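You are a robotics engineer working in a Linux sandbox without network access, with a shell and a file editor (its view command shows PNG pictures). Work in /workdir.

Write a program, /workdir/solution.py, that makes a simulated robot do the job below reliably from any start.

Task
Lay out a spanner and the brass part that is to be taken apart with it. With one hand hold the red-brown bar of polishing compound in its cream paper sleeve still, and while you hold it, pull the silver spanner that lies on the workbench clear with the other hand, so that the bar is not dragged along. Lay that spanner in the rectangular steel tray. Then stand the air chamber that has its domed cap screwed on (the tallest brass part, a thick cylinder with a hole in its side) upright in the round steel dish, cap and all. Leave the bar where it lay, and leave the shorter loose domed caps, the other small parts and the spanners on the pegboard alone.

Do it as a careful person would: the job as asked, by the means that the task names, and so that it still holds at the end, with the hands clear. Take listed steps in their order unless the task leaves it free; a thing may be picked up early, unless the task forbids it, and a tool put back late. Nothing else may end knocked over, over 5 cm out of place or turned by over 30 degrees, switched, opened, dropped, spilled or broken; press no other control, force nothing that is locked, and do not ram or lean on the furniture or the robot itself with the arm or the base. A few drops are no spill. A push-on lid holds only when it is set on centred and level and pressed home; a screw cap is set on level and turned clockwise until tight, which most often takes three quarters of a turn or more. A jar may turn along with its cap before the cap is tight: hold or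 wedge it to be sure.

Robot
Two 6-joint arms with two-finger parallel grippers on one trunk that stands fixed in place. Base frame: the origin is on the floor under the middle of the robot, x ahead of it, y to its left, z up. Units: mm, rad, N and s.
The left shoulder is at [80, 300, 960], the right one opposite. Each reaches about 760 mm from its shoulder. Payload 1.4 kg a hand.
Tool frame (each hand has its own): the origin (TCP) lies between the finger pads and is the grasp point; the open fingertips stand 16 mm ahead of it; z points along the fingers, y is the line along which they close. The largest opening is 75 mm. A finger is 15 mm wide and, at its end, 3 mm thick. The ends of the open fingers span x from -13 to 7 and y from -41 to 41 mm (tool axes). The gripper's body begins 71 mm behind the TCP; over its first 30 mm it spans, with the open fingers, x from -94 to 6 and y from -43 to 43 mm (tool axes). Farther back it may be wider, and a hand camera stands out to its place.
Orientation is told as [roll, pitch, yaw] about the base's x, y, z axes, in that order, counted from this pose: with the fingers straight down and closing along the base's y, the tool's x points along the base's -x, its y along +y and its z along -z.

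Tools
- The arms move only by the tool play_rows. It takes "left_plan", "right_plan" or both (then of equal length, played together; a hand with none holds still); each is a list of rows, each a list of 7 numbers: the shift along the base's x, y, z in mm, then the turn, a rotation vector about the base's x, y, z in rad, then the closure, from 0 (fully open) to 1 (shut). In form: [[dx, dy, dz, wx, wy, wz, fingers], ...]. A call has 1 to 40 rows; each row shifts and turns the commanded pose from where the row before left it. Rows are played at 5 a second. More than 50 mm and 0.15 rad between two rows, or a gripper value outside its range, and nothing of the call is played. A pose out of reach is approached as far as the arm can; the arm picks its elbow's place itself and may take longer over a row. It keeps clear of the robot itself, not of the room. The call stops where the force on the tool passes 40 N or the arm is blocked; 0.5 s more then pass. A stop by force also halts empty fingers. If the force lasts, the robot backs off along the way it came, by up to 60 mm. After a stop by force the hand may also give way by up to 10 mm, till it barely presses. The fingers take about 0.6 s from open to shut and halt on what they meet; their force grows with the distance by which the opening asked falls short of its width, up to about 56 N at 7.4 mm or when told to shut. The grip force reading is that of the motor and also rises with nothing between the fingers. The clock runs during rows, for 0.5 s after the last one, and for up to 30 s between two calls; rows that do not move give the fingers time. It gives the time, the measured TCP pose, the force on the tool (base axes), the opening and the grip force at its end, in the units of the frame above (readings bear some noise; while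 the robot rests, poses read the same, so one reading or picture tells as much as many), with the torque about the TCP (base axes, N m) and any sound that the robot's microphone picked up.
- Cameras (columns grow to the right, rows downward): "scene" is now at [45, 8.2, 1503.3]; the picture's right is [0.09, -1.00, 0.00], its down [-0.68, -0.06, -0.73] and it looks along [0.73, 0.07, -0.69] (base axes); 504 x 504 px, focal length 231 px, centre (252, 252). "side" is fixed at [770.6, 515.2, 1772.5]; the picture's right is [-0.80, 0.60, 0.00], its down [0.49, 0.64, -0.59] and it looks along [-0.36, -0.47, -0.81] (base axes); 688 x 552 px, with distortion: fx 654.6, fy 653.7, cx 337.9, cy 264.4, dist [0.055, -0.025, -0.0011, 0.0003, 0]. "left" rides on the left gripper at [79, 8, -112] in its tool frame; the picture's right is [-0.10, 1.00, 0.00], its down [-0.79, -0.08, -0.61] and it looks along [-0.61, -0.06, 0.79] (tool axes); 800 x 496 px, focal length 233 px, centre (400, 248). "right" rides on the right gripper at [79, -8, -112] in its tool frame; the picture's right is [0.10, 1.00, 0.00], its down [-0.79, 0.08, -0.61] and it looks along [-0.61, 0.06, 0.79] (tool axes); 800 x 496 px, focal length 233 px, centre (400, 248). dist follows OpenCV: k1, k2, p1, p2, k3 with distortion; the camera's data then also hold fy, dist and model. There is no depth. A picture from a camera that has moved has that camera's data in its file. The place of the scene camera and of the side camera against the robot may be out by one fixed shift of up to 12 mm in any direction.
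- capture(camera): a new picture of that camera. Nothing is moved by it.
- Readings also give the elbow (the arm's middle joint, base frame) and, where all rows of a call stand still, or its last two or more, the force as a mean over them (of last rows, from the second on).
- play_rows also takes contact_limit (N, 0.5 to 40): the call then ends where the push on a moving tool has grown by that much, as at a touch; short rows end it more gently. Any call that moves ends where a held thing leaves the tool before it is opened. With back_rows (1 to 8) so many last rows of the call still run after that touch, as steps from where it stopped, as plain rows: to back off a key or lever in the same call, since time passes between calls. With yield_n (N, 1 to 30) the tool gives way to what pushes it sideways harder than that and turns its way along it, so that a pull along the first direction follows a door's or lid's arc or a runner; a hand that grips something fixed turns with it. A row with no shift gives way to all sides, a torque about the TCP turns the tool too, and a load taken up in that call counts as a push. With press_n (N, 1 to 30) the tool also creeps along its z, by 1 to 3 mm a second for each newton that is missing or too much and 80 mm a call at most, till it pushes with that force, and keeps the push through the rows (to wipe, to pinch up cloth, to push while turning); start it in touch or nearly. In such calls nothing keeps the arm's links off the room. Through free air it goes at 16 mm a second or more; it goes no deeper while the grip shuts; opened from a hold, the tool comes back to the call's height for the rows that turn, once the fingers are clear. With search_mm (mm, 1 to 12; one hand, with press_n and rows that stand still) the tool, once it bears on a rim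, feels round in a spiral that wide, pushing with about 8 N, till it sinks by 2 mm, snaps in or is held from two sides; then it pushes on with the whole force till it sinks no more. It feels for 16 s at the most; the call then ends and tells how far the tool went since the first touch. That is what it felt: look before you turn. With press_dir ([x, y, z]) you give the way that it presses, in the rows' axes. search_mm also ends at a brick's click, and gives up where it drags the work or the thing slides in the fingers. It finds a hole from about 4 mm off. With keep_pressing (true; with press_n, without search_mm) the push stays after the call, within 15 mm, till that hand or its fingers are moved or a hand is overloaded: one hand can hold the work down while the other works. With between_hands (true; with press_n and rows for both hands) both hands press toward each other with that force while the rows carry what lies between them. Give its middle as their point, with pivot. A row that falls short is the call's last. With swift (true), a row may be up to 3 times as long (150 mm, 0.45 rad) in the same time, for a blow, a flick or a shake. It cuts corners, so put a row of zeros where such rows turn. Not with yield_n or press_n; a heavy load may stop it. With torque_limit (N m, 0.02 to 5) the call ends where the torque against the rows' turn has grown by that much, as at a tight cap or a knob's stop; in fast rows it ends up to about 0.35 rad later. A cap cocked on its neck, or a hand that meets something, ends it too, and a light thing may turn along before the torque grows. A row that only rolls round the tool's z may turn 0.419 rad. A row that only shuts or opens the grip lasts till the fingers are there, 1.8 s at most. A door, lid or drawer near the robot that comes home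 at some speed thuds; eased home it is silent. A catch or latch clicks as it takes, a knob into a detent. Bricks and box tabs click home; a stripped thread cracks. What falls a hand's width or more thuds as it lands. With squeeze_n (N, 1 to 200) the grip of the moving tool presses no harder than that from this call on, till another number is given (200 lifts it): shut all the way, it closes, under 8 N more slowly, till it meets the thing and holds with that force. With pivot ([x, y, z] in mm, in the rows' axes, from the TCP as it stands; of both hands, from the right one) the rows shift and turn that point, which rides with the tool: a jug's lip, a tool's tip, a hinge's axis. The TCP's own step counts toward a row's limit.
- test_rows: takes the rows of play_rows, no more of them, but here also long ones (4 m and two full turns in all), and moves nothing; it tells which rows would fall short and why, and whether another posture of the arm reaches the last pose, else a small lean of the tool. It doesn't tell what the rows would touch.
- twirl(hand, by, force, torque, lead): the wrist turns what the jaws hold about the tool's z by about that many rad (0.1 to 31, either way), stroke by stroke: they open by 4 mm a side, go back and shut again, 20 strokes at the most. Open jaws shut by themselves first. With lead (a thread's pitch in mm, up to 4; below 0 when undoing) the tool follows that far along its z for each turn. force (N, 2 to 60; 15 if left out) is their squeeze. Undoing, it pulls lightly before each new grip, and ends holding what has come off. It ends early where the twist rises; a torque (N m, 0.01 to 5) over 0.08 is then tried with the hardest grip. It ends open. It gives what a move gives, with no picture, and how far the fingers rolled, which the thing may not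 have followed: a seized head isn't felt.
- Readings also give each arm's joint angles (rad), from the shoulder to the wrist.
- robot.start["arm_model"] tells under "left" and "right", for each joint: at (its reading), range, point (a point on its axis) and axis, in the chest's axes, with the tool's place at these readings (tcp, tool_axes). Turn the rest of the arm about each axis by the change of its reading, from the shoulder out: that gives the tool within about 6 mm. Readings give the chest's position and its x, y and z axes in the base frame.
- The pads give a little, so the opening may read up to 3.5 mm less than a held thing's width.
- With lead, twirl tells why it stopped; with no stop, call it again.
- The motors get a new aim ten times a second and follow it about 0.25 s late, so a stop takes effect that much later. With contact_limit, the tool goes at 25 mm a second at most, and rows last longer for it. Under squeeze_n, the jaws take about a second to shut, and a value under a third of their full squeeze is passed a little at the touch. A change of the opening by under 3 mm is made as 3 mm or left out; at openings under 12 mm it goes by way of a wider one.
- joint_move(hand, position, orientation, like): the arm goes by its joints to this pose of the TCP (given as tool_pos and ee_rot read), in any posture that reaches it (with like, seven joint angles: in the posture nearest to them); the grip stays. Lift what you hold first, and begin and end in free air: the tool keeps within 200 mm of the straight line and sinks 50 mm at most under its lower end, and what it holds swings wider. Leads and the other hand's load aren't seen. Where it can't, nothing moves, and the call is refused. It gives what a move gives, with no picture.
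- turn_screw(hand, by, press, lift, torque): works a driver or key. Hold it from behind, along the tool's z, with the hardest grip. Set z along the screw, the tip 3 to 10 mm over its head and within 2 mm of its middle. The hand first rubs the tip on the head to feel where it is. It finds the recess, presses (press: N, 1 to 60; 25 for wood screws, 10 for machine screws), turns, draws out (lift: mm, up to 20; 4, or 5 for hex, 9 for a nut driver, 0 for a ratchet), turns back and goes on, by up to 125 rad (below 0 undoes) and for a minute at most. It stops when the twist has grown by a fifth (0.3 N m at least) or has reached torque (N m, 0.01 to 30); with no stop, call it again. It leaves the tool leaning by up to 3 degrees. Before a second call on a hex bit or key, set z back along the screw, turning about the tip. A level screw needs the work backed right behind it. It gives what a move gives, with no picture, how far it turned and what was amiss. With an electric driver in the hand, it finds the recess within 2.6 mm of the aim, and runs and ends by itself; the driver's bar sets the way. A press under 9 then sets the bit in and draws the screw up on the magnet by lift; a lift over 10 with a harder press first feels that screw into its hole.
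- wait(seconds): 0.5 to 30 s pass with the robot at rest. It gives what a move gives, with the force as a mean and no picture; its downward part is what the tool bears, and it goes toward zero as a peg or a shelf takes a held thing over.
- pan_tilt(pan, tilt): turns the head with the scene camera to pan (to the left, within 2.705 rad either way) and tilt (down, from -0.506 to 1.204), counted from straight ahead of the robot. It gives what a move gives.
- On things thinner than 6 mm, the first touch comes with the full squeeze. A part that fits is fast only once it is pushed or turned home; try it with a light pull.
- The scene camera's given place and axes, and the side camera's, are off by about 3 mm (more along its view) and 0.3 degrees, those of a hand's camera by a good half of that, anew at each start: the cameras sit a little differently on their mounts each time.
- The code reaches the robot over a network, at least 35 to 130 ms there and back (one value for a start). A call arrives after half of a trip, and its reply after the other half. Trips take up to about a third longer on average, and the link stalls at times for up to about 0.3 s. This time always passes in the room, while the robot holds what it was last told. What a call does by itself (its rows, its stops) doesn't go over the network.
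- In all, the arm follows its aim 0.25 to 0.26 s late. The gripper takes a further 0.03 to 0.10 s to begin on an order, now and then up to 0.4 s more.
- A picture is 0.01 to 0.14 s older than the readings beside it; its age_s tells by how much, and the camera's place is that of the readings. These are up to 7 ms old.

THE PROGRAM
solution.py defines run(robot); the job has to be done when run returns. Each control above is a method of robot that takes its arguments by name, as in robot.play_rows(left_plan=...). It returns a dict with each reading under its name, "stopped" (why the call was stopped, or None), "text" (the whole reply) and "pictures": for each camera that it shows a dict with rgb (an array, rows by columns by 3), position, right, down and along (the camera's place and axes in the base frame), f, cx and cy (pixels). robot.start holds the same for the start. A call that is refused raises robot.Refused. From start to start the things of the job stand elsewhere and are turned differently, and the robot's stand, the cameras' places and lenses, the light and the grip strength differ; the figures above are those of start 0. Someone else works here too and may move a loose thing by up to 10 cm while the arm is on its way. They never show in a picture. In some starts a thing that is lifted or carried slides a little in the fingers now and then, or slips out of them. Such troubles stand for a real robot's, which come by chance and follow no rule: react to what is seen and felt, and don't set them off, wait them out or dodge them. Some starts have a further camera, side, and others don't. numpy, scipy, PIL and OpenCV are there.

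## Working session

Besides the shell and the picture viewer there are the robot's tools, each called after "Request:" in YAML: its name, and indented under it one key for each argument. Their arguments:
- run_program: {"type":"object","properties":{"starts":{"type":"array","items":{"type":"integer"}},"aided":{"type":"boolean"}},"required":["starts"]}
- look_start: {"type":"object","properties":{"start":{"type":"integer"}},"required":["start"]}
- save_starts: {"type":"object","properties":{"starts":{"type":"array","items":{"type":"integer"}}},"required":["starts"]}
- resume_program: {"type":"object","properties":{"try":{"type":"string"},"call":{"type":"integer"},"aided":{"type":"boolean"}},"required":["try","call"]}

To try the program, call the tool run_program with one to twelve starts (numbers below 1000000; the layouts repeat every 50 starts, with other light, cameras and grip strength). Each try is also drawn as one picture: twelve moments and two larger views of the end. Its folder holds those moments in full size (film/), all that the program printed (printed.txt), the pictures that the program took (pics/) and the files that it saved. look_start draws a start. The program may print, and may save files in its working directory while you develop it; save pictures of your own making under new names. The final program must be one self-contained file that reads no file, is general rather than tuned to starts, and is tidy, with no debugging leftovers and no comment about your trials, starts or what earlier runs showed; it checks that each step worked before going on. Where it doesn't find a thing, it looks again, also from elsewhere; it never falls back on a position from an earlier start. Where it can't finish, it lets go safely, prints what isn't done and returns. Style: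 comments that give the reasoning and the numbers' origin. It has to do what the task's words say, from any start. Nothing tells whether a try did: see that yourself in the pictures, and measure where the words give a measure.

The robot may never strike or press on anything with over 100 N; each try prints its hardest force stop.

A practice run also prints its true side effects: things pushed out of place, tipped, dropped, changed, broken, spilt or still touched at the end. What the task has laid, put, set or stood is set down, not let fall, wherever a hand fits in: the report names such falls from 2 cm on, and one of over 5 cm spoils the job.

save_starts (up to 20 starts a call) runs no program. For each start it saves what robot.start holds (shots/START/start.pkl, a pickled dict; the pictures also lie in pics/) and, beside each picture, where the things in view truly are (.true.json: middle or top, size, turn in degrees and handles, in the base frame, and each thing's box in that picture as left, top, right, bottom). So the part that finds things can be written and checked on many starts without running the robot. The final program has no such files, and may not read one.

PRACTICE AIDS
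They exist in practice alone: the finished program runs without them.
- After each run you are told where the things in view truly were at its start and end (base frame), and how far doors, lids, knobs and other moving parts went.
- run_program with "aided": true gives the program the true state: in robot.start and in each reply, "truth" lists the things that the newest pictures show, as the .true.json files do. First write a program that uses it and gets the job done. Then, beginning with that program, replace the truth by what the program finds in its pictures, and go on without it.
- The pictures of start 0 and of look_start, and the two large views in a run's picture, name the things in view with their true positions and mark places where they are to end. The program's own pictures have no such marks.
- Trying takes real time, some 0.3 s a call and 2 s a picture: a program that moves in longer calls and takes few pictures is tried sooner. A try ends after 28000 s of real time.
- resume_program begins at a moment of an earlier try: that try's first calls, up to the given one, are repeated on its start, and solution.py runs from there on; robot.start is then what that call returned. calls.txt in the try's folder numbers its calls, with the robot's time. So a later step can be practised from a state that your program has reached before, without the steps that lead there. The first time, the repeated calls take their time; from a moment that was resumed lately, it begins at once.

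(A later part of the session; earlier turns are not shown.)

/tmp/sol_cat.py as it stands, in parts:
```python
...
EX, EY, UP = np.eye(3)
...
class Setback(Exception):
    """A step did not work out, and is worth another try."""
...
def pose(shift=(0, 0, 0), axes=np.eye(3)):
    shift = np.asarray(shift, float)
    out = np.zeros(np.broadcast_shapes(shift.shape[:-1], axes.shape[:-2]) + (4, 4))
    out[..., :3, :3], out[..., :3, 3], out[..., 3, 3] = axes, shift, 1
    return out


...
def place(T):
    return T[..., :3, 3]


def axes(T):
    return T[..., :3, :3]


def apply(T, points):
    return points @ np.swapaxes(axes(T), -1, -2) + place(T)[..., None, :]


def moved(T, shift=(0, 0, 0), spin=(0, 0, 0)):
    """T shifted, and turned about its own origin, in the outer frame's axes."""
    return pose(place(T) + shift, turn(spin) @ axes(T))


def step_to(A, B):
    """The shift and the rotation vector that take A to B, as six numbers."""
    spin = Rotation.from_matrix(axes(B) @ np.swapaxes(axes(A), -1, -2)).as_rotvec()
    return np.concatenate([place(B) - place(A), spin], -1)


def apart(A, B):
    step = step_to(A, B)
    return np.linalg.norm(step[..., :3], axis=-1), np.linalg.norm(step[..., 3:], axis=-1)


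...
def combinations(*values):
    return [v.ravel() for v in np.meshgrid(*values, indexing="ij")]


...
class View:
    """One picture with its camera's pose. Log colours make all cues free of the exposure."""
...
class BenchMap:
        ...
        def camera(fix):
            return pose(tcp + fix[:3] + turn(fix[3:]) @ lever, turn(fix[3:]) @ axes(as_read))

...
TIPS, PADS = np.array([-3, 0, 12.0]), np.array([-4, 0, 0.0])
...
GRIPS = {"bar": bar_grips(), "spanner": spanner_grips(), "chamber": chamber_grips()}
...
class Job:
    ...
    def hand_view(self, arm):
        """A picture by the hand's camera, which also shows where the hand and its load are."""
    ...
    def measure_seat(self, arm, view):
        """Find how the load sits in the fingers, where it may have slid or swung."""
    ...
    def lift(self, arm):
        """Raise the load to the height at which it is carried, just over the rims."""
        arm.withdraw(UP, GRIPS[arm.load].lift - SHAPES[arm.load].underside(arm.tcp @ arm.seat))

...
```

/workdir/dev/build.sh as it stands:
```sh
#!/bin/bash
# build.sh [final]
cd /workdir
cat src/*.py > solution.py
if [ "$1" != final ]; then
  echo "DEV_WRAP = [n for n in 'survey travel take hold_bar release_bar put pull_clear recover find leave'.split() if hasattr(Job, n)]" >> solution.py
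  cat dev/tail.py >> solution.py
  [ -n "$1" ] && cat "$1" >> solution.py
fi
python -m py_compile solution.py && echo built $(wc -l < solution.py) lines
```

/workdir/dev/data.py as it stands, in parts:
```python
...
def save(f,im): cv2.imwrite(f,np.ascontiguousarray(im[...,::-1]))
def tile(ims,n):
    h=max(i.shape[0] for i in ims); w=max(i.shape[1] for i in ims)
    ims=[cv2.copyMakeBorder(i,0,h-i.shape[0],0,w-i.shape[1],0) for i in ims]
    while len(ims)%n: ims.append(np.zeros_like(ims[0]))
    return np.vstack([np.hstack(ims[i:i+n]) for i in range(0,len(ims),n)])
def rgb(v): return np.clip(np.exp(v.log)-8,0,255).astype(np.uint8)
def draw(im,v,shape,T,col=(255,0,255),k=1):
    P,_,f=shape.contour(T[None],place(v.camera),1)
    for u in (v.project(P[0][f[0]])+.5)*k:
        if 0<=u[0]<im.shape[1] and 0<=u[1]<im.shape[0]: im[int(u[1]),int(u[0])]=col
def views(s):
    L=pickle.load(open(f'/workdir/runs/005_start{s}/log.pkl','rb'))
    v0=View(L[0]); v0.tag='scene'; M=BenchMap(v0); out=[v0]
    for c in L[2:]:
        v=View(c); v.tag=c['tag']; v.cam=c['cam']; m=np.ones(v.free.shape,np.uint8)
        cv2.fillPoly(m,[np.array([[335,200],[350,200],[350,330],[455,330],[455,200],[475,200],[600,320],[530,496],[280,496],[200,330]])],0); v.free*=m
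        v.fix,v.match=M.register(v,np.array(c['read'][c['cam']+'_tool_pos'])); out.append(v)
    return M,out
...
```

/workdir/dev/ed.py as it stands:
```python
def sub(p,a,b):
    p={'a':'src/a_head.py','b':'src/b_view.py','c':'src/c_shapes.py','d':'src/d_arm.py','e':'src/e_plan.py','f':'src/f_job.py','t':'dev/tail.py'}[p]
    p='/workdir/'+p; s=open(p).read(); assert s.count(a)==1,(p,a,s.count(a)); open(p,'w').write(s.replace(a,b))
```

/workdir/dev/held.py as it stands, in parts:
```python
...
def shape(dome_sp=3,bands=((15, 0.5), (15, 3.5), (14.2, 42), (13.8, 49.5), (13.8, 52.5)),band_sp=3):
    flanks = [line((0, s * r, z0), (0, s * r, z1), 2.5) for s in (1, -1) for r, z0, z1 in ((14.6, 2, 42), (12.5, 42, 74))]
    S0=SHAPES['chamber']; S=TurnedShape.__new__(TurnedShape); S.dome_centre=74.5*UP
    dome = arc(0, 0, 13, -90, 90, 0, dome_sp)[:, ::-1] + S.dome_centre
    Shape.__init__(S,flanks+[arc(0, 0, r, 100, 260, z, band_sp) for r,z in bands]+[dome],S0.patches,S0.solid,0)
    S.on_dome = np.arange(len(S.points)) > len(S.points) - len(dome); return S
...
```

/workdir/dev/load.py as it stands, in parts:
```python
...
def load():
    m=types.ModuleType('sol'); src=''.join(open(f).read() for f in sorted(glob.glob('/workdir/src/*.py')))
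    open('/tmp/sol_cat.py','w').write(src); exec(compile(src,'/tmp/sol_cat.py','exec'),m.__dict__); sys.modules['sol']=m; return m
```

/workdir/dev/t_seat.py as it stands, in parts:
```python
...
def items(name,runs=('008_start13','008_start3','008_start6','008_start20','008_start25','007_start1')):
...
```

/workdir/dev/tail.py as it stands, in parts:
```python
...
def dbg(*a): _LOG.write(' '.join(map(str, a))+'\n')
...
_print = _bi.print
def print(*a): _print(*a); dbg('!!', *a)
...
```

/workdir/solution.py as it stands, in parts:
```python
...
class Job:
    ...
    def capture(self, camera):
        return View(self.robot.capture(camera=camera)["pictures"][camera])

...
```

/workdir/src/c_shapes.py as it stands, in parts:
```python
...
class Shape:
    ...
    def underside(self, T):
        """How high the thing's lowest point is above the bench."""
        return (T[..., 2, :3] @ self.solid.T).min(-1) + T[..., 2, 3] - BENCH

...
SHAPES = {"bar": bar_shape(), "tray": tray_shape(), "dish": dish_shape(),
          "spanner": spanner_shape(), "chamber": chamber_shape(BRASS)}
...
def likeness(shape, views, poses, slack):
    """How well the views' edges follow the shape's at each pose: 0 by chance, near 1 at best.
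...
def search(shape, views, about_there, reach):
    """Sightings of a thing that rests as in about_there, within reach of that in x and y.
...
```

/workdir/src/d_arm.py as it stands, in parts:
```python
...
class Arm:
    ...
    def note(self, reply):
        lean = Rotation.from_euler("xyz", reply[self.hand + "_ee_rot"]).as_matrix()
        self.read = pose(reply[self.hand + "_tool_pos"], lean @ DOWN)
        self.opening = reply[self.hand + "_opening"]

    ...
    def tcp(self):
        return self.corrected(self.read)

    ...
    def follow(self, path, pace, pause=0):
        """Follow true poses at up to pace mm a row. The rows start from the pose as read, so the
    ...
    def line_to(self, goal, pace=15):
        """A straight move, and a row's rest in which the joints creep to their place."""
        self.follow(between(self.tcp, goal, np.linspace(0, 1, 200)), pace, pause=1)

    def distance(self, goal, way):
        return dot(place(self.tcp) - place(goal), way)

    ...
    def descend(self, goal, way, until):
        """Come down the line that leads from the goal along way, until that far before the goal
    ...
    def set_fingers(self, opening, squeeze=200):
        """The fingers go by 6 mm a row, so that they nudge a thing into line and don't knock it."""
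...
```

```bash
cd /workdir; sed -n '/take left chamber/,$p' runs/036_start88/log.txt | cut -c1-200; python - <<'E'
import glob,re,numpy as np
rows=[]
for f in sorted(glob.glob('/workdir/runs/0[1-3]*/log.txt')):
    op=None
    for l in open(f):
        m=re.match(r'   #\d+ (\w) .* op([\d.]+)',l)
        if m: op=float(m[2])
        m=re.search(r'view #(\d+).* load (\w+) .* sc ([-\d.]+) slip \[(.*?)\] (-?\d+)',l)
        if m: rows.append((f[14:26],int(m[1]),m[2],float(m[3]),np.linalg.norm(np.array(m[4].split(),float)),int(m[5]),op))
for n in ('chamber','spanner'):
    r=[x for x in rows if x[2]==n]; print(n,len(r),np.percentile([x[3] for x in r],[0,1,5,50]).round(2))
    print(' low',[(x[0],x[1],x[3]) for x in r if x[3]<.25 and x[0]>'020'][:40])
print([(x[0],x[1],x[3],round(x[4]),x[5],x[6]) for x in rows if x[2]=='chamber' and (x[4]>14 or abs(x[5])>12)][:60])
E
```

```text
 188s take left chamber 597
  grip u3 z28 yaw-60 tilt0 pitch30
   #74 l n4 d[0. 0. 0.] {'squeeze_n': 200}-> [ 448.9  290.3 1115.1] F[ 3.1 -0.2  1. ] op61.8 g0  
 193s travel left [524.2 212.6 994.9]
   #75 l n9 d[  90.8  -78.6 -114. ] -> [ 537.2  215.4 1006.9] F[-10.4   0.6  -5.7] op61.8 g0  
  view #76 l m0.56 [-11.5   5.8  -6.1] [ 0.7  3.5 -0.6]
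  look chamber [537.8 189.7 880. ] y0 t0 edge 0.59 col 0.35 free 1.00 true [550. 190. 901.] y-90 t0
   #77 l n2 d[-1.8 -5.4  1. ] -> [ 536.5  209.  1008.2] F[-6.5  1.7 -2.8] op61.8 g0  
   #78 l n4 d[  1.1  -4.8 -19.4] -> [537.3 206.1 982.6] F[4.9 0.2 2.3] op61.8 g0  
   #79 l n4 d[  3.6  -7.7 -18.4] -> [541.3 196.7 962.6] F[3.8 0.5 0.9] op61.8 g0  
   #80 l n4 d[  2.4  -3.2 -19.6] -> [543.7 193.  946.1] F[2.8 0.7 1.5] op61.8 g0  
   #81 l n2 d[ 0.8 -0.8 -8.8] -> [544.5 192.3 935.8] F[5.  1.3 2.1] op61.8 g0  
  descended to +22.6 (until 24), off line 0.5
  view #82 l m0.34 [-11.5   5.8  -6.1] [ 0.7  3.5 -0.6]
  look chamber [537.6 188.4 880. ] y0 t0 edge 0.61 col 0.39 free 1.00 true [550. 190. 901.] y-90 t0
   #83 l n3 d[  1.5  -4.1 -10.7] -> [546.5 188.2 930.8] F[0.2 0.2 1.1] op61.8 g0  
   #84 l n2 d[-0.2 -0.7 -8.6] -> [546.1 187.2 924.5] F[-2.   1.5  0.6] op61.8 g0  
   #85 l n2 d[ 0.7 -0.4 -5.3] -> [547.  187.2 922.1] F[0.  1.  2.4] op61.8 g0  
   #86 l n2 d[ 0.  -0.9 -5. ] -> [545.6 187.4 911. ] F[-3.5  1.5 -1.7] op61.8 g0  
  descended to -2.4 (until 0), off line 3.3
   #87 l n14 d[0. 0. 0.] {'squeeze_n': 25}-> [546.5 187.1 911.4] F[-5.7  0.9 -0.4] op30.0 g23  
  gripped 30.0
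   #88 l n6 d[ 0.   0.  55.3] -> [542.9 187.7 962.7] F[-6.9  1.5 -3.5] op29.9 g22  
 218s put left
  view #89 l m0.43 [-10.3   6.3  -7.4] [ 0.6  3.4 -0.6] load chamber [531.1 190.4 930.5] y29 t1 sc 0.45 slip [ 1.9 -2.6 -1.6] -1 true [543. 189. 951.] y-94 t1
 220s travel left [525.7 382.  978.9]
   #90 l n18 d[ -6.9 188.1  23.6] -> [535.4 369.9 985.2] F[-4.5 -0.8 -3.6] op29.8 g21  
  view #91 l m0.85 [-18.3  -1.7  -7.2] [ 0.5  4.1 -1.2] load chamber [521.5 368.3 950.6] y-6 t2 sc 0.38 slip [ 1.6 -3.5  1.2] -1 true [535. 367. 973.] y9 t4
  look dish [526.8 381.4 880. ] y0 t0 edge 0.66 col 0.83 free 0.82 true [541. 381. 901.] y18 t0
   #92 l n2 d[ 3.6 10.4  0. ] -> [539.4 382.2 986. ] F[-1.4  0.  -1. ] op29.8 g22  
   #93 l n3 d[  0.5   0.7 -17.6] -> [541.1 382.7 966.1] F[ 0.7 -1.1  0.5] op29.8 g22  
  descended to +37.7 (until 40), off line 1.2
  view #94 l m0.85 [-18.2  -2.6  -5.9] [ 0.5  4.1 -1.2] load chamber [526.  379.8 934.5] y-118 t1 sc 0.40 slip [ 2.4 -2.6 -1. ] -3 true [541. 380. 953.] y11 t3
  look dish [528.6 381.4 880. ] y0 t0 edge 0.60 col 0.73 free 0.62 true [541. 381. 901.] y18 t0
   #95 l n2 d[2.3 1.7 0. ] -> [542.7 384.  968.7] F[-6.2 -0.4 -3.1] op29.8 g22  
   #96 l n2 d[1.  0.6 0. ] -> [545.  384.4 968.7] F[-4.7 -1.  -2.3] op29.8 g22  
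   #97 l n4 d[ -1.1   0.4 -20. ] -> [542.9 384.9 943.8] F[ 4.9 -0.9  0. ] op29.8 g22  
   #98 l n2 d[ 1.  -0.1 -9.1] -> [544.  385.  931.8] F[6.1 0.6 0.5] op29.8 g22  
   #99 l n2 d[-0.1 -0.2 -5. ] -> [545.2 385.2 929.2] F[7.1 0.2 0.8] op29.8 g22  
   #100 l n2 d[-1.3 -0.4 -5. ] -> [545.2 385.3 928.8] F[5.9 0.2 2.3] op29.8 g22  
   #101 l n2 d[ 0.  0. -5.] -> [547.8 386.  928.7] F[8.9 0.1 5. ] op29.8 g22  
  descended to +3.1 (until -15), off line 4.1
  view #102 l m0.79 [-18.6  -3.   -5.5] [ 0.5  4.  -1. ] load chamber [532.2 382.  897.6] y-171 t2 sc 0.42 slip [ 2.9 -2.3 -1.3] -3 true [548. 384. 916.] y11 t3
   #103 l n1 d[0. 0. 8.] -> [547.5 386.2 929.2] F[ 1.2  0.7 -0.9] op29.8 g22  
   #104 l n9 d[0. 0. 0.] {'squeeze_n': 200}-> [543.7 385.9 929.3] F[ 0.5  0.2 -1.5] op59.8 g0  
   #105 l n9 d[-16.  -15.1  87.3] -> [ 530.   371.7 1015.5] F[-1.6  0.  -2.9] op59.8 g0  
  view #106 l m0.83 [-18.3  -0.3  -5.8] [ 0.5  4.1 -0.9]
  look chamber [535.7 383.5 894. ] y0 t0 edge 0.48 col 0.77 free 1.00 true [547. 383. 915.] y11 t0
 269s travel left [ 430.  300. 1100.]
   #107 l n7 d[-81.7 -71.4  90.3] -> [ 449.6  301.4 1110.1] F[5.8 1.2 4.5] op59.8 g0  
 271s release_bar 
!! Done: the spanner lies in the tray and the chamber stands in the dish.
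done 271s 448MB gaps {}
chamber 403 [-0.06  0.19  0.32  0.43]
 low [('020_start109', 113, -0.06), ('020_start109', 115, -0.06)]
spanner 435 [-0.02  0.    0.25  0.49]
 low [('020_start22/', 63, 0.03), ('022_start22/', 89, -0.02), ('022_start25/', 61, 0.14), ('023_start29/', 75, 0.24), ('024_start205', 77, -0.0), ('026_start250', 165, 0.17), ('026_start260', 100, 0.0), ('028_start204', 96, 0.15), ('028_start214', 80, 0.22), ('028_start221', 111, 0.09), ('029_start204', 102, 0.21), ('029_start254', 81, 0.22), ('034_start34/', 64, -0.0), ('034_start34/', 85, 0.0), ('034_start38/', 59, 0.17), ('036_start88/', 60, 0.14)]
[('014_start54/', 134, 0.51, 24, 0, 29.6), ('014_start54/', 136, 0.52, 26, -2, 29.6), ('014_start54/', 139, 0.52, 26, -2, 29.6), ('014_start54/', 147, 0.55, 26, -2, 29.6), ('017_start56/', 112, 0.48, 27, 0, 27.2), ('017_start56/', 114, 0.54, 28, 0, 27.2), ('017_start56/', 118, 0.53, 29, 1, 27.2), ('017_start56/', 127, 0.5, 26, 1, 27.2), ('018_start13/', 30, 0.52, 14, 0, 28.1), ('019_start121', 58, 0.29, 29, 0, 30.0), ('019_start121', 84, 0.52, 10, 17, 30.2), ('019_start121', 86, 0.54, 9, 15, 30.2), ('019_start121', 92, 0.53, 10, 14, 30.2), ('019_start121', 99, 0.49, 9, 14, 30.2), ('021_start171', 55, 0.48, 17, 19, 26.7), ('021_start171', 59, 0.48, 18, 19, 26.7), ('021_start171', 68, 0.47, 17, 20, 26.7), ('021_start174', 51, 0.52, 27, 0, 29.7), ('021_start174', 53, 0.5, 28, 1, 29.7), ('021_start174', 56, 0.49, 27, 0, 29.7), ('021_start174', 64, 0.5, 27, 1, 29.7), ('021_start175', 60, 0.48, 17, 0, 27.1), ('022_start24/', 88, 0.42, 21, -1, 29.8), ('022_start24/', 90, 0.47, 21, -1, 29.8), ('022_start24/', 93, 0.49, 20, -1, 29.8), ('022_start24/', 102, 0.47, 18, -1, 29.8), ('022_start27/', 114, 0.53, 20, -2, 29.8), ('022_start27/', 116, 0.48, 19, -3, 29.8), ('022_start27/',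 119, 0.47, 20, -3, 29.8), ('022_start27/', 127, 0.46, 20, -3, 29.8), ('034_start34/', 114, 0.62, 32, -3, 29.6)]
```

```bash
cd /workdir; cat > dev/probe.py <<'E'
import pickle
def run(robot):
    s=robot.start; r=robot.capture(camera='left')
    pickle.dump([s,r],open('probe.pkl','wb'))
    print({k:r[k] for k in r if k.startswith('left_')})
    for t in r.get('truth') or []:
        if t['name'] in ('air chamber','steel parts dish'): print(t['name'],t['centre'],t['tilt'])
E
cp dev/probe.py solution.py
```

```text
(no output)
```

Request:
resume_program:
  try: "035_start88"
  call: 87
  aided: true

```text
start 88: the program ran to its end; ended at 150 s after 1 calls; force stops 0; side effects: dome is still touched; picture: runs/037_start88/film.png
truly, at the start (base frame, mm): bar of polishing compound middle [596.0, 63.0, 893.0], turned 25.0 degrees; 13 mm spanner middle [414.0, -35.0, 884.0], turned 41.0 degrees; parts tray top [488.0, -340.0, 884.0], turned 110.0 degrees; air chamber middle [550.0, 190.0, 901.0], turned -90.0 degrees; dish top [541.0, 381.0, 894.0], turned 18.0 degrees; steel parts tray middle [488.0, -340.0, 891.0], turned 110.0 degrees; steel parts dish middle [541.0, 381.0, 901.0], turned 18.0 degrees; domed cap middle [550.0, 190.0, 942.0], turned -90.0 degrees; threaded pipe nipple middle [638.0, 248.0, 886.0], turned -77.0 degrees; threaded pipe nipple middle [643.0, 236.0, 886.0], turned -77.0 degrees; threaded pipe nipple middle [649.0, 224.0, 886.0], turned -77.0 degrees; threaded pipe nipple middle [652.0, 210.0, 886.0], turned -81.0 degrees; threaded pipe nipple middle [653.0, 197.0, 886.0], turned -81.0 degrees; tin of wax middle [630.0, -470.0, 891.0], turned -90.0 degrees; lid of the wax tin middle [630.0, -470.0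, 900.0], turned -90.0 degrees; vent button middle [670.0, -335.0, 912.0], slid to -0.0 (shut 0.0, open 4.0)
truly, at the end (base frame, mm): bar of polishing compound middle [598.0, 60.0, 893.0], turned 24.0 degrees; 13 mm spanner middle [491.0, -340.0, 888.0], turned -40.0 degrees; parts tray top [490.0, -340.0, 884.0], turned 111.0 degrees; air chamber middle [526.0, 335.0, 910.0], turned 3.0 degrees; dish top [539.0, 426.0, 894.0], turned 13.0 degrees; domed cap middle [533.0, 345.0, 949.0], turned 6.0 degrees; steel parts dish middle [539.0, 426.0, 901.0], turned 13.0 degrees; threaded pipe nipple middle [638.0, 248.0, 886.0], turned -77.0 degrees; threaded pipe nipple middle [643.0, 236.0, 886.0], turned -77.0 degrees; threaded pipe nipple middle [679.0, 264.0, 886.0], turned -73.0 degrees; threaded pipe nipple middle [649.0, 224.0, 886.0], turned -77.0 degrees; threaded pipe nipple middle [688.0, 251.0, 886.0], turned -80.0 degrees; threaded pipe nipple middle [652.0, 210.0, 886.0], turned -81.0 degrees; threaded pipe nipple middle [692.0, 239.0, 886.0], turned -81.0 degrees; threaded pipe nipple middle [653.0, 197.0, 886.0], turned -81.0 degrees; threaded pipe nipple middle [694.0, 226.0, 886.0], turned -81.0 degrees
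truly, parts that move: vent button slides from 0 (shut) to 4 (open) mm: -0 at the start, -0 to -0 on the way, -0 at the end; sealing pad slides from 0 (shut) to 13 (open) mm: -0 at the start, -0 to -0 on the way, -0 at the end; hand pump slides from 0 (shut) to 40 (open) mm: -0 at the start, -0 to -0 on the way, -0 at the end; clamp ram slides from 0 (shut) to 32 (open) mm: 0 at the start, 0 to 0 on the way, 0 at the end; clamp lever turns from 0 (shut) to 90 (open) degrees: 0 at the start, 0 to 0 on the way, 0 at the end
{}
air chamber [526.0, 335.0, 910.0] 17
steel parts dish [539.0, 426.0, 901.0] 0
```

```bash
cd /workdir; python - <<'E'
import pickle
s,r=pickle.load(open('runs/037_start88/probe.pkl','rb'))
print({k:v for k,v in s.items() if k.startswith('left_') or k in('text','stopped')})
print(r.keys())
E
cat runs/035_start88/pics/109_left.json; echo; python - <<'E'
import glob,re,numpy as np
# how the opening changes between calls while the chamber / spanner is held
for name in ('chamber','spanner'):
  out=[];n=0
  for f in sorted(glob.glob('/workdir/runs/0[1-3]*/log.txt')):
    held=None;cur=None
    for l in open(f):
        m=re.search(r' take (\w+) (\w+)',l)
        if m: cur=(m[1][0],m[2])
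        m=re.match(r'  gripped ([\d.]+)',l)
        if m and cur and cur[1]==name: held=[cur[0],float(m[1])]; n+=1
        m=re.match(r'   #(\d+) (\w) n(\d+) .* op([\d.]+)',l)
        if m and held and m[2]==held[0]:
            if 'squeeze' in l: held=None; continue
            o=float(m[4])
            if abs(o-held[1])>.9: out.append('%s#%s %.1f>%.1f'%(f[14:26].replace('_start','_'),m[1],held[1],o))
            held[1]=o
            if o<6: held=None
  print(name,n,len(out),[o for o in out if float(o.split('>')[1])>6], sum(float(o.split('>')[1])<=6 for o in out))
E
```

```text
{'stopped': None, 'text': "clock: 149.5\nleft_tool_pos: [539.6, 355.4, 976.1]\nleft_ee_rot: [-0.084, -0.445, 0.797]\nleft_force: [8.1, -2.7, 2.9]\nleft_wrist_torque: [-0.25, 0.0, -0.07]\nleft_opening: 25.2\nleft_grasp_force: 22.2\nleft_joint angles: [-0.094, 0.609, 0.0, 1.059, 1.072, 1.785, 0.641]\nleft_elbow: [230.0, 316.1, 1177.1]\nright_tool_pos: [445.2, -297.2, 1118.3]\nright_ee_rot: [0.042, -0.572, -0.06]\nright_force: [-4.2, -0.5, -4.2]\nright_wrist_torque: [-0.01, -0.07, -0.05]\nright_opening: 47.6\nright_grasp_force: 0.0\nright_joint angles: [-0.003, 0.201, 0.0, 1.091, 1.276, 1.56, 0.047]\nright_elbow: [133.1, -300.1, 1219.0]\nleft joints allow a turn about the tool's z of: [2.793, -1.396]\nchest position: [0.1, -0.0, 960.0]\nchest axes: [[1.0, 0.0, 0.0], [0.0, 1.0, 0.0], [0.0, 0.0, 1.0]]\nhead pan, tilt: [0.0, 0.452]", 'left_tool_pos': [539.6, 355.4, 976.1], 'left_ee_rot': [-0.084, -0.445, 0.797], 'left_force': [8.1, -2.7, 2.9], 'left_wrist_torque': [-0.25, 0.0, -0.07], 'left_opening': 25.2, 'left_grasp_force': 22.2, 'left_joint angles': [-0.094, 0.609, 0.0, 1.059, 1.072, 1.785, 0.641], 'left_elbow': [230.0, 316.1, 1177.1]}
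dict_keys(['stopped', 'text', 'taken', 'truth', 'pictures'])
{"position": [444.8, 281.1, 1041.6], "right": [-0.6238, 0.781, -0.0313], "down": [0.3302, 0.2996, 0.8951], "along": [0.7084, 0.548, -0.4448], "f": 233.4, "cx": 400.0, "cy": 248.0, "age_s": 0.037}
chamber 92 43 ['013_13/#113 28.8>27.9', '017_56/#111 30.2>27.2', '019_119#29 30.0>44.0', '019_119#152 30.0>44.0', '019_120#29 29.9>43.9', '019_120#131 29.9>43.9', '019_121#30 29.7>43.7', '019_121#59 30.0>44.0', '019_122#31 29.7>43.8', '019_122#112 30.1>43.8', '019_124#29 29.9>43.9', '019_125#33 29.9>43.9', '020_109#111 29.7>9.5', '021_169#30 29.9>43.9', '021_170#29 29.9>43.9', '021_171#29 29.7>43.6', '021_172#30 29.7>43.7', '021_172#50 30.0>10.1', '021_174#29 29.7>43.9', '021_175#29 29.8>43.7'] 23
spanner 139 67 ['017_109#71 16.5>14.6', '025_204#50 12.4>26.4', '025_209#52 12.4>26.5', '025_211#60 12.5>26.5', '025_213#55 12.2>26.4', '025_214#56 12.6>26.9', '027_204#81 12.4>26.4', '027_209#55 12.4>26.5', '027_210#167 12.6>26.6', '027_213#55 12.2>26.4', '027_214#55 12.6>26.5', '028_204#40 12.4>26.4', '028_214#45 12.6>26.9', '028_218#44 12.5>26.6', '028_219#97 12.6>26.6', '028_221#69 12.7>26.6', '029_203#43 12.2>26.4', '029_204#67 12.4>26.4', '029_206#44 12.7>26.6', '029_219#47 12.6>26.6', '029_221#47 12.7>26.6', '029_254#44 12.6>26.6'] 45
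```

```bash
cd /workdir/dev; export OMP_NUM_THREADS=1 OPENBLAS_NUM_THREADS=1; cat load.py; cat > t_88.py <<'E'
from data import *
np.set_printoptions(precision=1,suppress=True,linewidth=200)
d='/workdir/runs/036_start88'; C=pickle.load(open(d+'/calls.pkl','rb')); V={v['n']:v for v in pickle.load(open(d+'/views.pkl','rb'))}
class R: start=C[0][2]
job=Job(R()); arm=job.arms[0]; arm.note(C[88][2]); v=View(C[89][2]['pictures']['left']); mount=np.linalg.inv(arm.read)@v.camera
arm.load='chamber'; first=np.linalg.inv(GRIPS['chamber'].held[597]); arm.seat=arm.first_seat=first; ims=[]
for n in (106,109,111,115,120,136):
    p=json.load(open('/workdir/runs/035_start88/pics/%03d_left.json'%n)); p['rgb']=cv2.imread('/workdir/runs/035_start88/pics/%03d_left.png'%n)[...,::-1]
    v=View(p); arm.read=v.camera@np.linalg.inv(mount); arm.opening=30 if n==106 else 25.2; t=time.time()
    job.measure_seat(arm,v); T=arm.tcp@arm.seat; st=step_to(first,arm.seat)
    print(n,'%.1fs sc %.2f'%(time.time()-t,likeness(SHAPES['chamber'],[v],T[None],.3)[0]),st[:3],np.degrees(st[3:]),'pads at',apply(np.linalg.inv(arm.seat),PADS[None])[0],'under %.0f'%SHAPES['chamber'].underside(T))
    im=cv2.resize(rgb(v),None,fx=2,fy=2); draw(im,v,SHAPES['chamber'],T,k=2); ims.append(im[60:620,560:1000])
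save('/tmp/o.png',tile(ims,3))
E
python t_88.py
cat > e_tmp.py <<'E'
from ed import sub
sub('f','''        slides = np.transpose(combinations(np.arange(-36, 37, 2), [0], [0], [0],
''','''        slides = np.transpose(combinations(SLIDES[arm.load], [0], [0], [0],
''')
sub('f','''"chamber": np.array([10, 2, 7, 0.02])}
''','''"chamber": np.array([20, 2, 7, 0.02])}
# How far it may have slid along its length: the chamber until only its cap's top is held.
SLIDES = {"spanner": np.arange(-36, 37, 2), "chamber": np.arange(-64, 37, 2)}
''')
E
python e_tmp.py; python t_88.py
```

```text
import glob, sys, types
def load():
    m=types.ModuleType('sol'); src=''.join(open(f).read() for f in sorted(glob.glob('/workdir/src/*.py')))
    open('/tmp/sol_cat.py','w').write(src); exec(compile(src,'/tmp/sol_cat.py','exec'),m.__dict__); sys.modules['sol']=m; return m
106 0.8s sc 0.50 [-0.2 -2.7 -4. ] [ 0.2 -3.2 -0.1] pads at [ 3.9 -1.5 26.3] under 57
109 0.7s sc 0.36 [-19.9   0.8 -29.9] [-0.1 -3.1  0. ] pads at [-2.   1.9 -5.7] under 102
111 0.6s sc 0.34 [-21.   -0.  -20.3] [ 0.3 -3.1 -0.1] pads at [-4.   6.9  2.3] under 94
115 0.7s sc 0.40 [-24.8  -0.2 -18.1] [-0.  -3.1  0. ] pads at [-6.  10.8  2.6] under 99
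120 0.7s sc 0.30 [-7.9 -2.2  5. ] [ 0.5 -3.1 -0.3] pads at [-2.2  7.6 30.8] under 48
136 0.7s sc 0.33 [-16.9  -0.9   0.9] [-0.5 -5.8  0.3] pads at [-5.3 11.6 23.7] under 16
106 0.9s sc 0.50 [-0.2 -2.7 -4. ] [ 0.2 -3.2 -0.1] pads at [ 3.9 -1.5 26.3] under 57
109 0.8s sc 0.36 [-19.2   0.8 -30.2] [ 0.  -2.9 -0. ] pads at [-1.6  1.1 -5.7] under 102
111 0.8s sc 0.34 [-17.2   1.3 -31.6] [-0.  -2.9  0. ] pads at [-0.8 -1.2 -6. ] under 102
115 0.9s sc 0.40 [-24.9  -0.2 -18. ] [ 0.  -2.8 -0. ] pads at [-6.  10.9  2.6] under 99
120 0.9s sc 0.33 [-23.6  -0.3 -20.1] [-0.  -2.9  0. ] pads at [-4.9  9.1  1.4] under 77
136 0.9s sc 0.31 [-23.6   0.2 -28.4] [ 0.2 -3.5 -0.1] pads at [-3.5  5.6 -6. ] under 46
```

View /tmp/o.png

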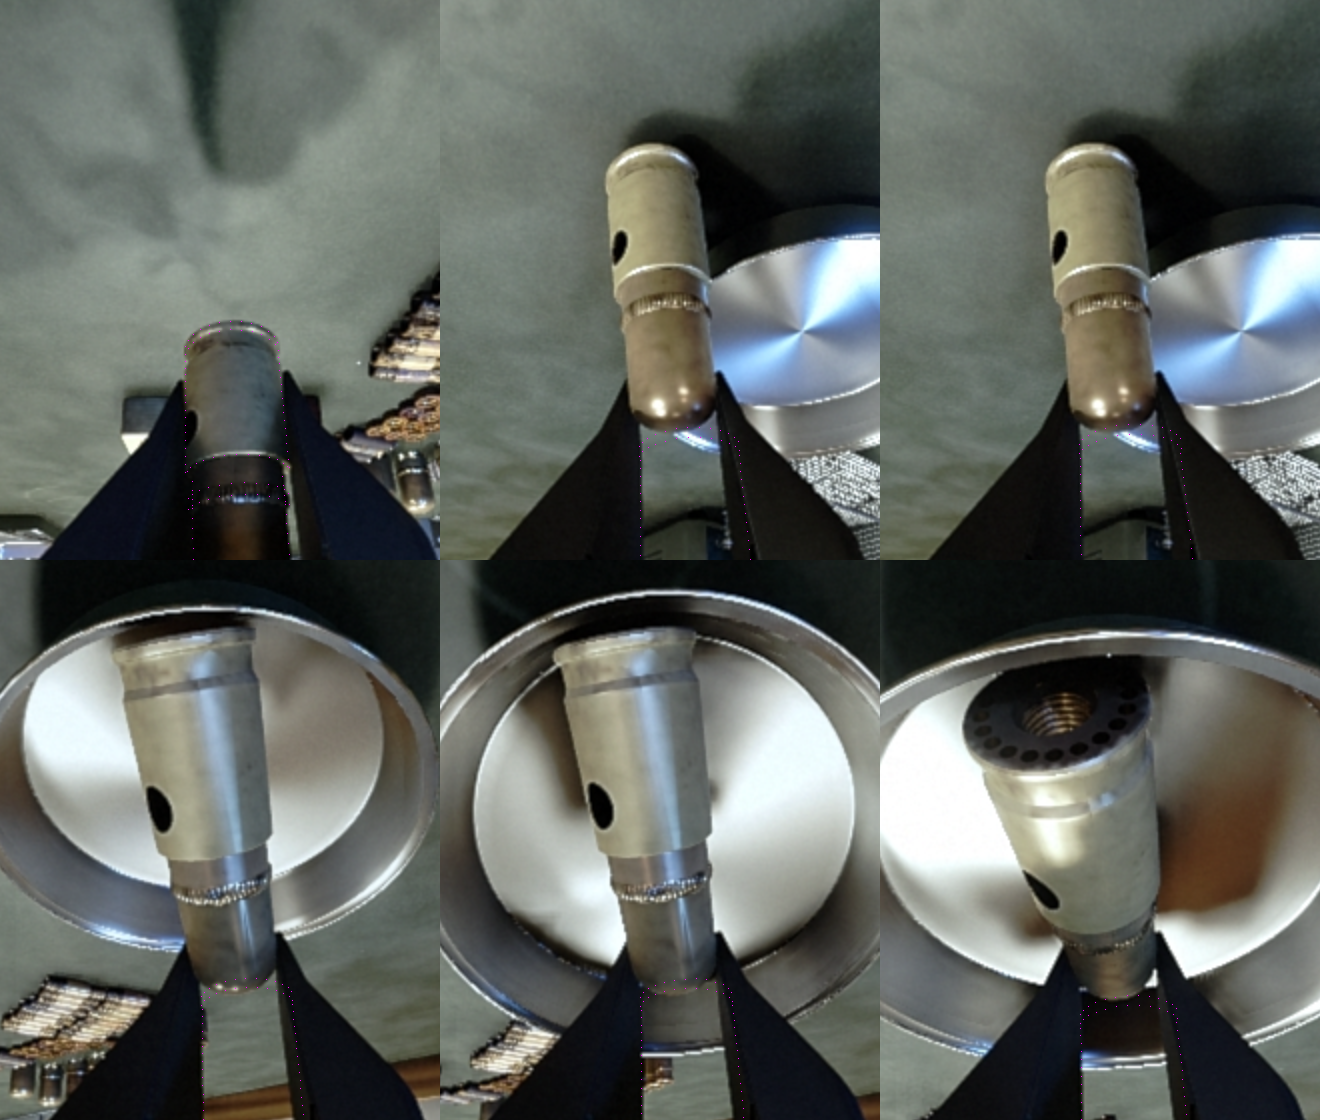

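```bash
cd /workdir/dev; export OMP_NUM_THREADS=1 OPENBLAS_NUM_THREADS=1
cat > e_tmp.py <<'E'
from ed import sub
sub('f','''        slides = np.transpose(combinations(SLIDES[arm.load], [0], [0], [0],
''','''        slides = np.transpose(combinations(np.arange(-36, 37, 2), [0], [0], [0],
''')
sub('f','''"chamber": np.array([20, 2, 7, 0.02])}
# How far it may have slid along its length: the chamber until only its cap's top is held.
SLIDES = {"spanner": np.arange(-36, 37, 2), "chamber": np.arange(-64, 37, 2)}
''','''"chamber": np.array([10, 2, 7, 0.02])}
''')
sub('f','''        along = axes(arm.first_seat) @ shape.lengthwise
''','''        expected = arm.first_seat
        if arm.load == "chamber" and arm.opening < 26.5:
            # Only the cap is that thin. It is pinched some 70 mm up, and hangs loosely from there.
            expected = expected @ pose((apply(np.linalg.inv(expected), pinch)[0, 2] - 70) * UP)
            play = play * (1, 1, 1, 3)
        along = axes(expected) @ shape.lengthwise
''')
sub('f','''directions - pinch) @ arm.first_seat''','''directions - pinch) @ expected''')
E
python e_tmp.py; python t_88.py; cd ..; python - <<'E'
import glob,re,collections
D=collections.defaultdict(list)
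for f in sorted(glob.glob('/workdir/runs/0[1-3]*/log.txt')):
    cur=None
    for l in open(f):
        m=re.search(r' take (\w+) (\w+)',l)
        if m: cur=m[2]
        m=re.match(r'  grip u\S+ z(\S+)',l)
        if m: z=float(m[1])
        m=re.match(r'  gripped ([\d.]+)',l)
        if m and cur=='chamber': D[z>48].append(float(m[1]))
print({k:(len(v),sorted(v)[:6],max(v)) for k,v in D.items()})
E
```

```text
106 0.6s sc 0.50 [-0.2 -2.7 -4. ] [ 0.2 -3.2 -0.1] pads at [ 3.9 -1.5 26.3] under 57
109 0.6s sc 0.55 [42.8 -5.5 38.1] [ 1.5 11.  -1.1] pads at [ 3.2  0.  86.4] under 11
111 0.6s sc 0.55 [42.8 -5.6 38.1] [ 1.7 11.  -1.2] pads at [ 3.  -0.1 86.4] under 11
115 0.7s sc 0.41 [-22.2  -3.7  19.3] [  1.7 -21.1  -0.6] pads at [-5.1 13.4 43.7] under 62
120 0.7s sc 0.37 [-21.4  -4.2  24.8] [  2.1 -20.8  -0.7] pads at [-5.2 13.6 49.3] under 33
136 0.7s sc 0.27 [12. -0. 44.] [  0.  -20.8  -0. ] pads at [  7.7 -13.4  73.4] under -38
{False: (84, [28.1, 28.8, 29.4, 29.6, 29.6, 29.7], 30.4), True: (8, [26.7, 26.9, 27.0, 27.0, 27.1, 27.1], 27.2)}
```

View /tmp/o.png

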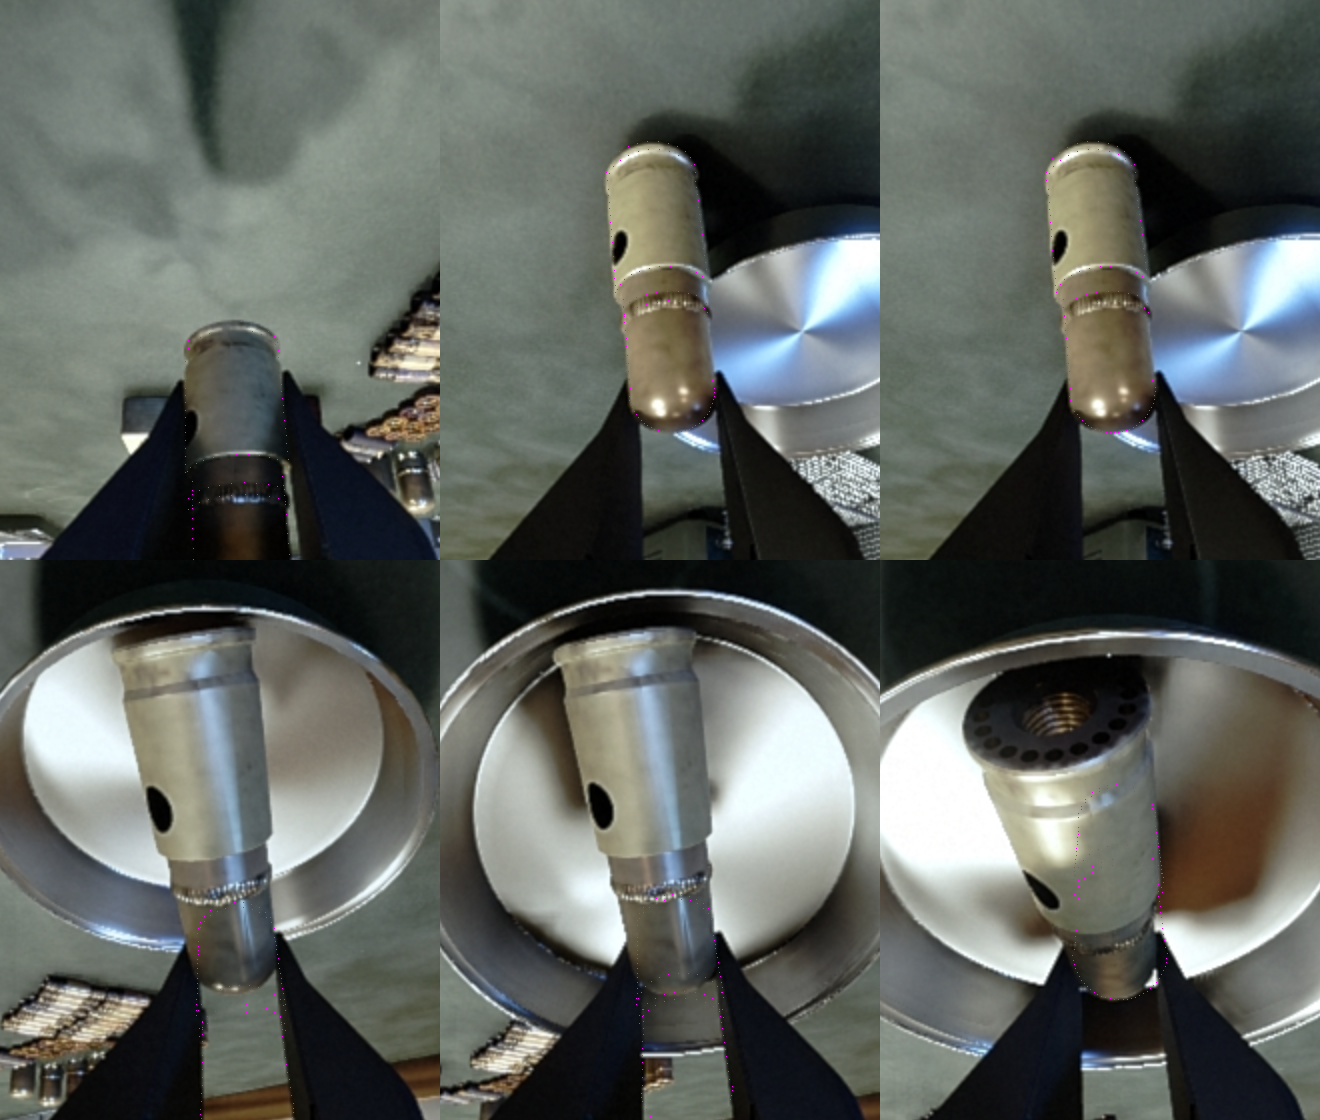

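```bash
cd /workdir/dev; export OMP_NUM_THREADS=1 OPENBLAS_NUM_THREADS=1
cat > e_tmp.py <<'E'
from ed import sub
sub('f','''        expected = arm.first_seat
''','''        expected, sway = arm.first_seat, 0.51
''')
sub('f','''            play = play * (1, 1, 1, 3)
''','''            play, sway = play * (1, 1, 1, 3), 1.35
''')
sub('f','''            doubt = (0.02 * abs(rows[:, :4] / play).sum(1) + (abs(rows[:, 4]) > 0.55) + end_on
                     + np.minimum(abs(rows[:, 4] - last_swing) / 2, 0.1))
''','''            doubt = (0.02 * abs(rows[:, :4] / play).sum(1) + (abs(rows[:, 4]) > sway + 0.04)
                     + end_on + np.minimum(abs(rows[:, 4] - last_swing) / 2, 0.1))
''')
sub('f','''np.linspace(-0.51, 0.51, 35)))''','''np.arange(-sway, sway + 0.01, 0.03)))''')
E
python e_tmp.py; python t_88.py
```

```text
106 0.6s sc 0.50 [-0.2 -2.7 -4. ] [ 0.2 -3.2 -0.1] pads at [ 3.9 -1.5 26.3] under 57
109 1.2s sc 0.55 [42.8 -5.5 38.1] [ 1.5 11.  -1.1] pads at [ 3.2  0.  86.4] under 11
111 1.1s sc 0.55 [42.8 -5.6 38.1] [ 1.7 11.  -1.2] pads at [ 3.  -0.1 86.4] under 11
115 1.3s sc 0.46 [ 72.5  -4.6 -23.2] [ 1.  59.  -1.7] pads at [ 1.   1.9 87.7] under 39
120 1.3s sc 0.47 [-70.4   0.6  22.3] [ -0.5 -73.6  -0.1] pads at [-3.4  5.9 73.2] under 51
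136 1.1s sc 0.46 [-71.4   0.6  17.3] [ -0.5 -74.3  -0.1] pads at [-5.1  8.8 70.3] under 12
```

View /tmp/o.png

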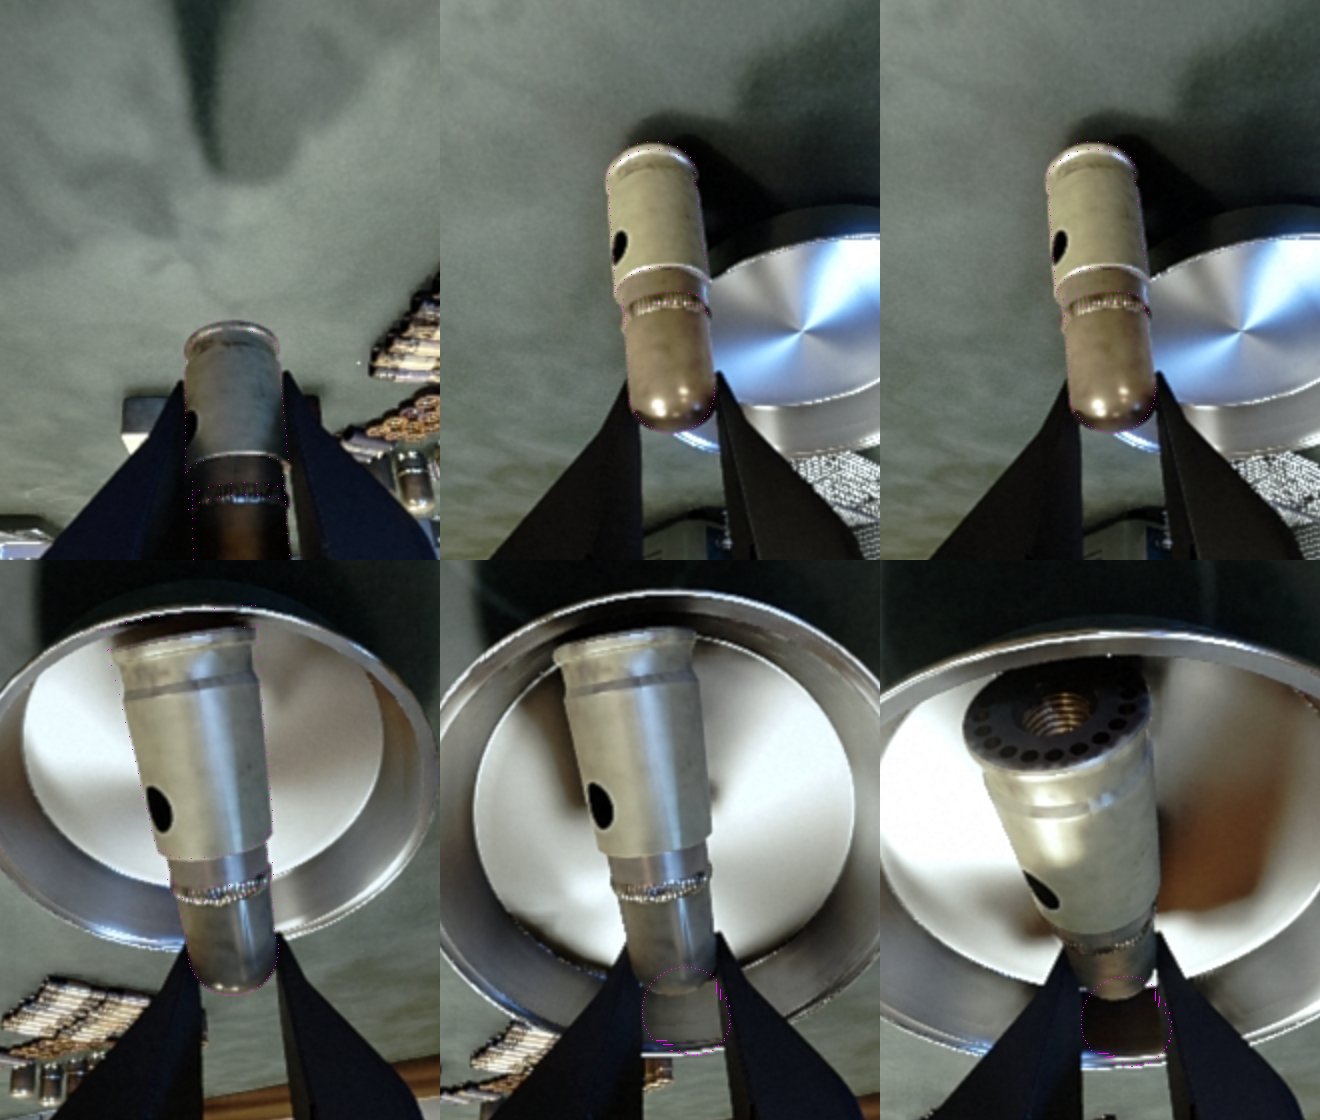

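```bash
cd /workdir/dev; export OMP_NUM_THREADS=1 OPENBLAS_NUM_THREADS=1
cat > e_tmp.py <<'E'
from ed import sub
sub('f','''        expected, sway = arm.first_seat, 0.51
''','''        expected = arm.first_seat
''')
sub('f','''            play, sway = play * (1, 1, 1, 3), 1.35
''','''            play = play * (1, 1, 1, 3)
''')
sub('f','''            doubt = (0.02 * abs(rows[:, :4] / play).sum(1) + (abs(rows[:, 4]) > sway + 0.04)
                     + end_on + np.minimum(abs(rows[:, 4] - last_swing) / 2, 0.1))
''','''            doubt = (0.02 * abs(rows[:, :4] / play).sum(1) + (abs(rows[:, 4]) > 0.55) + end_on
                     + np.minimum(abs(rows[:, 4] - last_swing) / 2, 0.1))
''')
sub('f','''np.arange(-sway, sway + 0.01, 0.03)))''','''np.linspace(-0.51, 0.51, 35)))''')
sub('f','''            arm.follow(self.room.path(arm, goal), 22 if arm.load else 32)
''','''            path = self.room.path(arm, goal)
            if arm.load == "chamber":
                path = self.carry_to_rim(arm, path)
            arm.follow(path, 22 if arm.load else 32)

    def carry_to_rim(self, arm, path):
        """A chamber that has slid down in the fingers would push the dish along unfelt, so it is
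        looked at once more 25 mm before the rim. Returns the rest of the path."""
        offsets = place(path @ arm.seat) - place(self.things["dish"])
        halt, seat = np.argmax(np.hypot(*offsets.T[:2]) < (150 + 30) / 2 + 25), arm.seat
        if halt:
            arm.follow(path[:halt], 22)
            self.hand_view(arm)
            # Its seat is measured to 5 mm, and the path clears the rim by 22.
            if apart(seat, arm.seat)[0] > 10:
                raise Setback("the chamber has slid in the fingers")
        return path[halt:]
''')
sub('f','''        self.pulled = True
        self.hand_view(arm)
''','''        self.pulled = True
        # The load may hang lower than it was gripped.
        self.hand_view(arm)
        self.lift(arm)
''')
E
python e_tmp.py; python t_88.py | head -3
cat > x_slide.py <<'E'

# experiment: chamber step only, with a staged slide
_bh = Job.bring_home
def _bh2(job, name):
    if name == 'spanner': job.pulled = True; return
    _bh(job, name)
Job.bring_home = _bh2
_RNG = np.random.default_rng(); _SL = [0]; _ctr = Job.carry_to_rim
def _ctr2(job, arm, path):
    if not _SL[0]:
        _SL[0] = d = _RNG.choice([30, 42, 52, 55, 55]); dbg('  SLIDE', d); _print('staged slide', d); start = arm.tcp
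        arm.descend(moved(start, -300*UP), UP, 0); arm.load = None; arm.play([np.r_[8*UP, 0, 0, 0]]); arm.set_fingers(44); low = arm.tcp
        while arm.distance(low, UP) < d-2: arm.line_to(moved(low, min(arm.distance(low, UP)+8, d)*UP), 8)
        arm.set_fingers(0, 25); arm.load = 'chamber'; arm.line_to(start)
    return _ctr(job, arm, path)
Job.carry_to_rim = _ctr2
E
cd ..; dev/build.sh dev/x_slide.py; cat src/*.py | awk 'length>100'
```

```text
106 0.6s sc 0.50 [-0.2 -2.7 -4. ] [ 0.2 -3.2 -0.1] pads at [ 3.9 -1.5 26.3] under 57
109 0.6s sc 0.55 [42.8 -5.5 38.1] [ 1.5 11.  -1.1] pads at [ 3.2  0.  86.4] under 11
111 0.7s sc 0.55 [42.8 -5.6 38.1] [ 1.7 11.  -1.2] pads at [ 3.  -0.1 86.4] under 11
built 1956 lines
```

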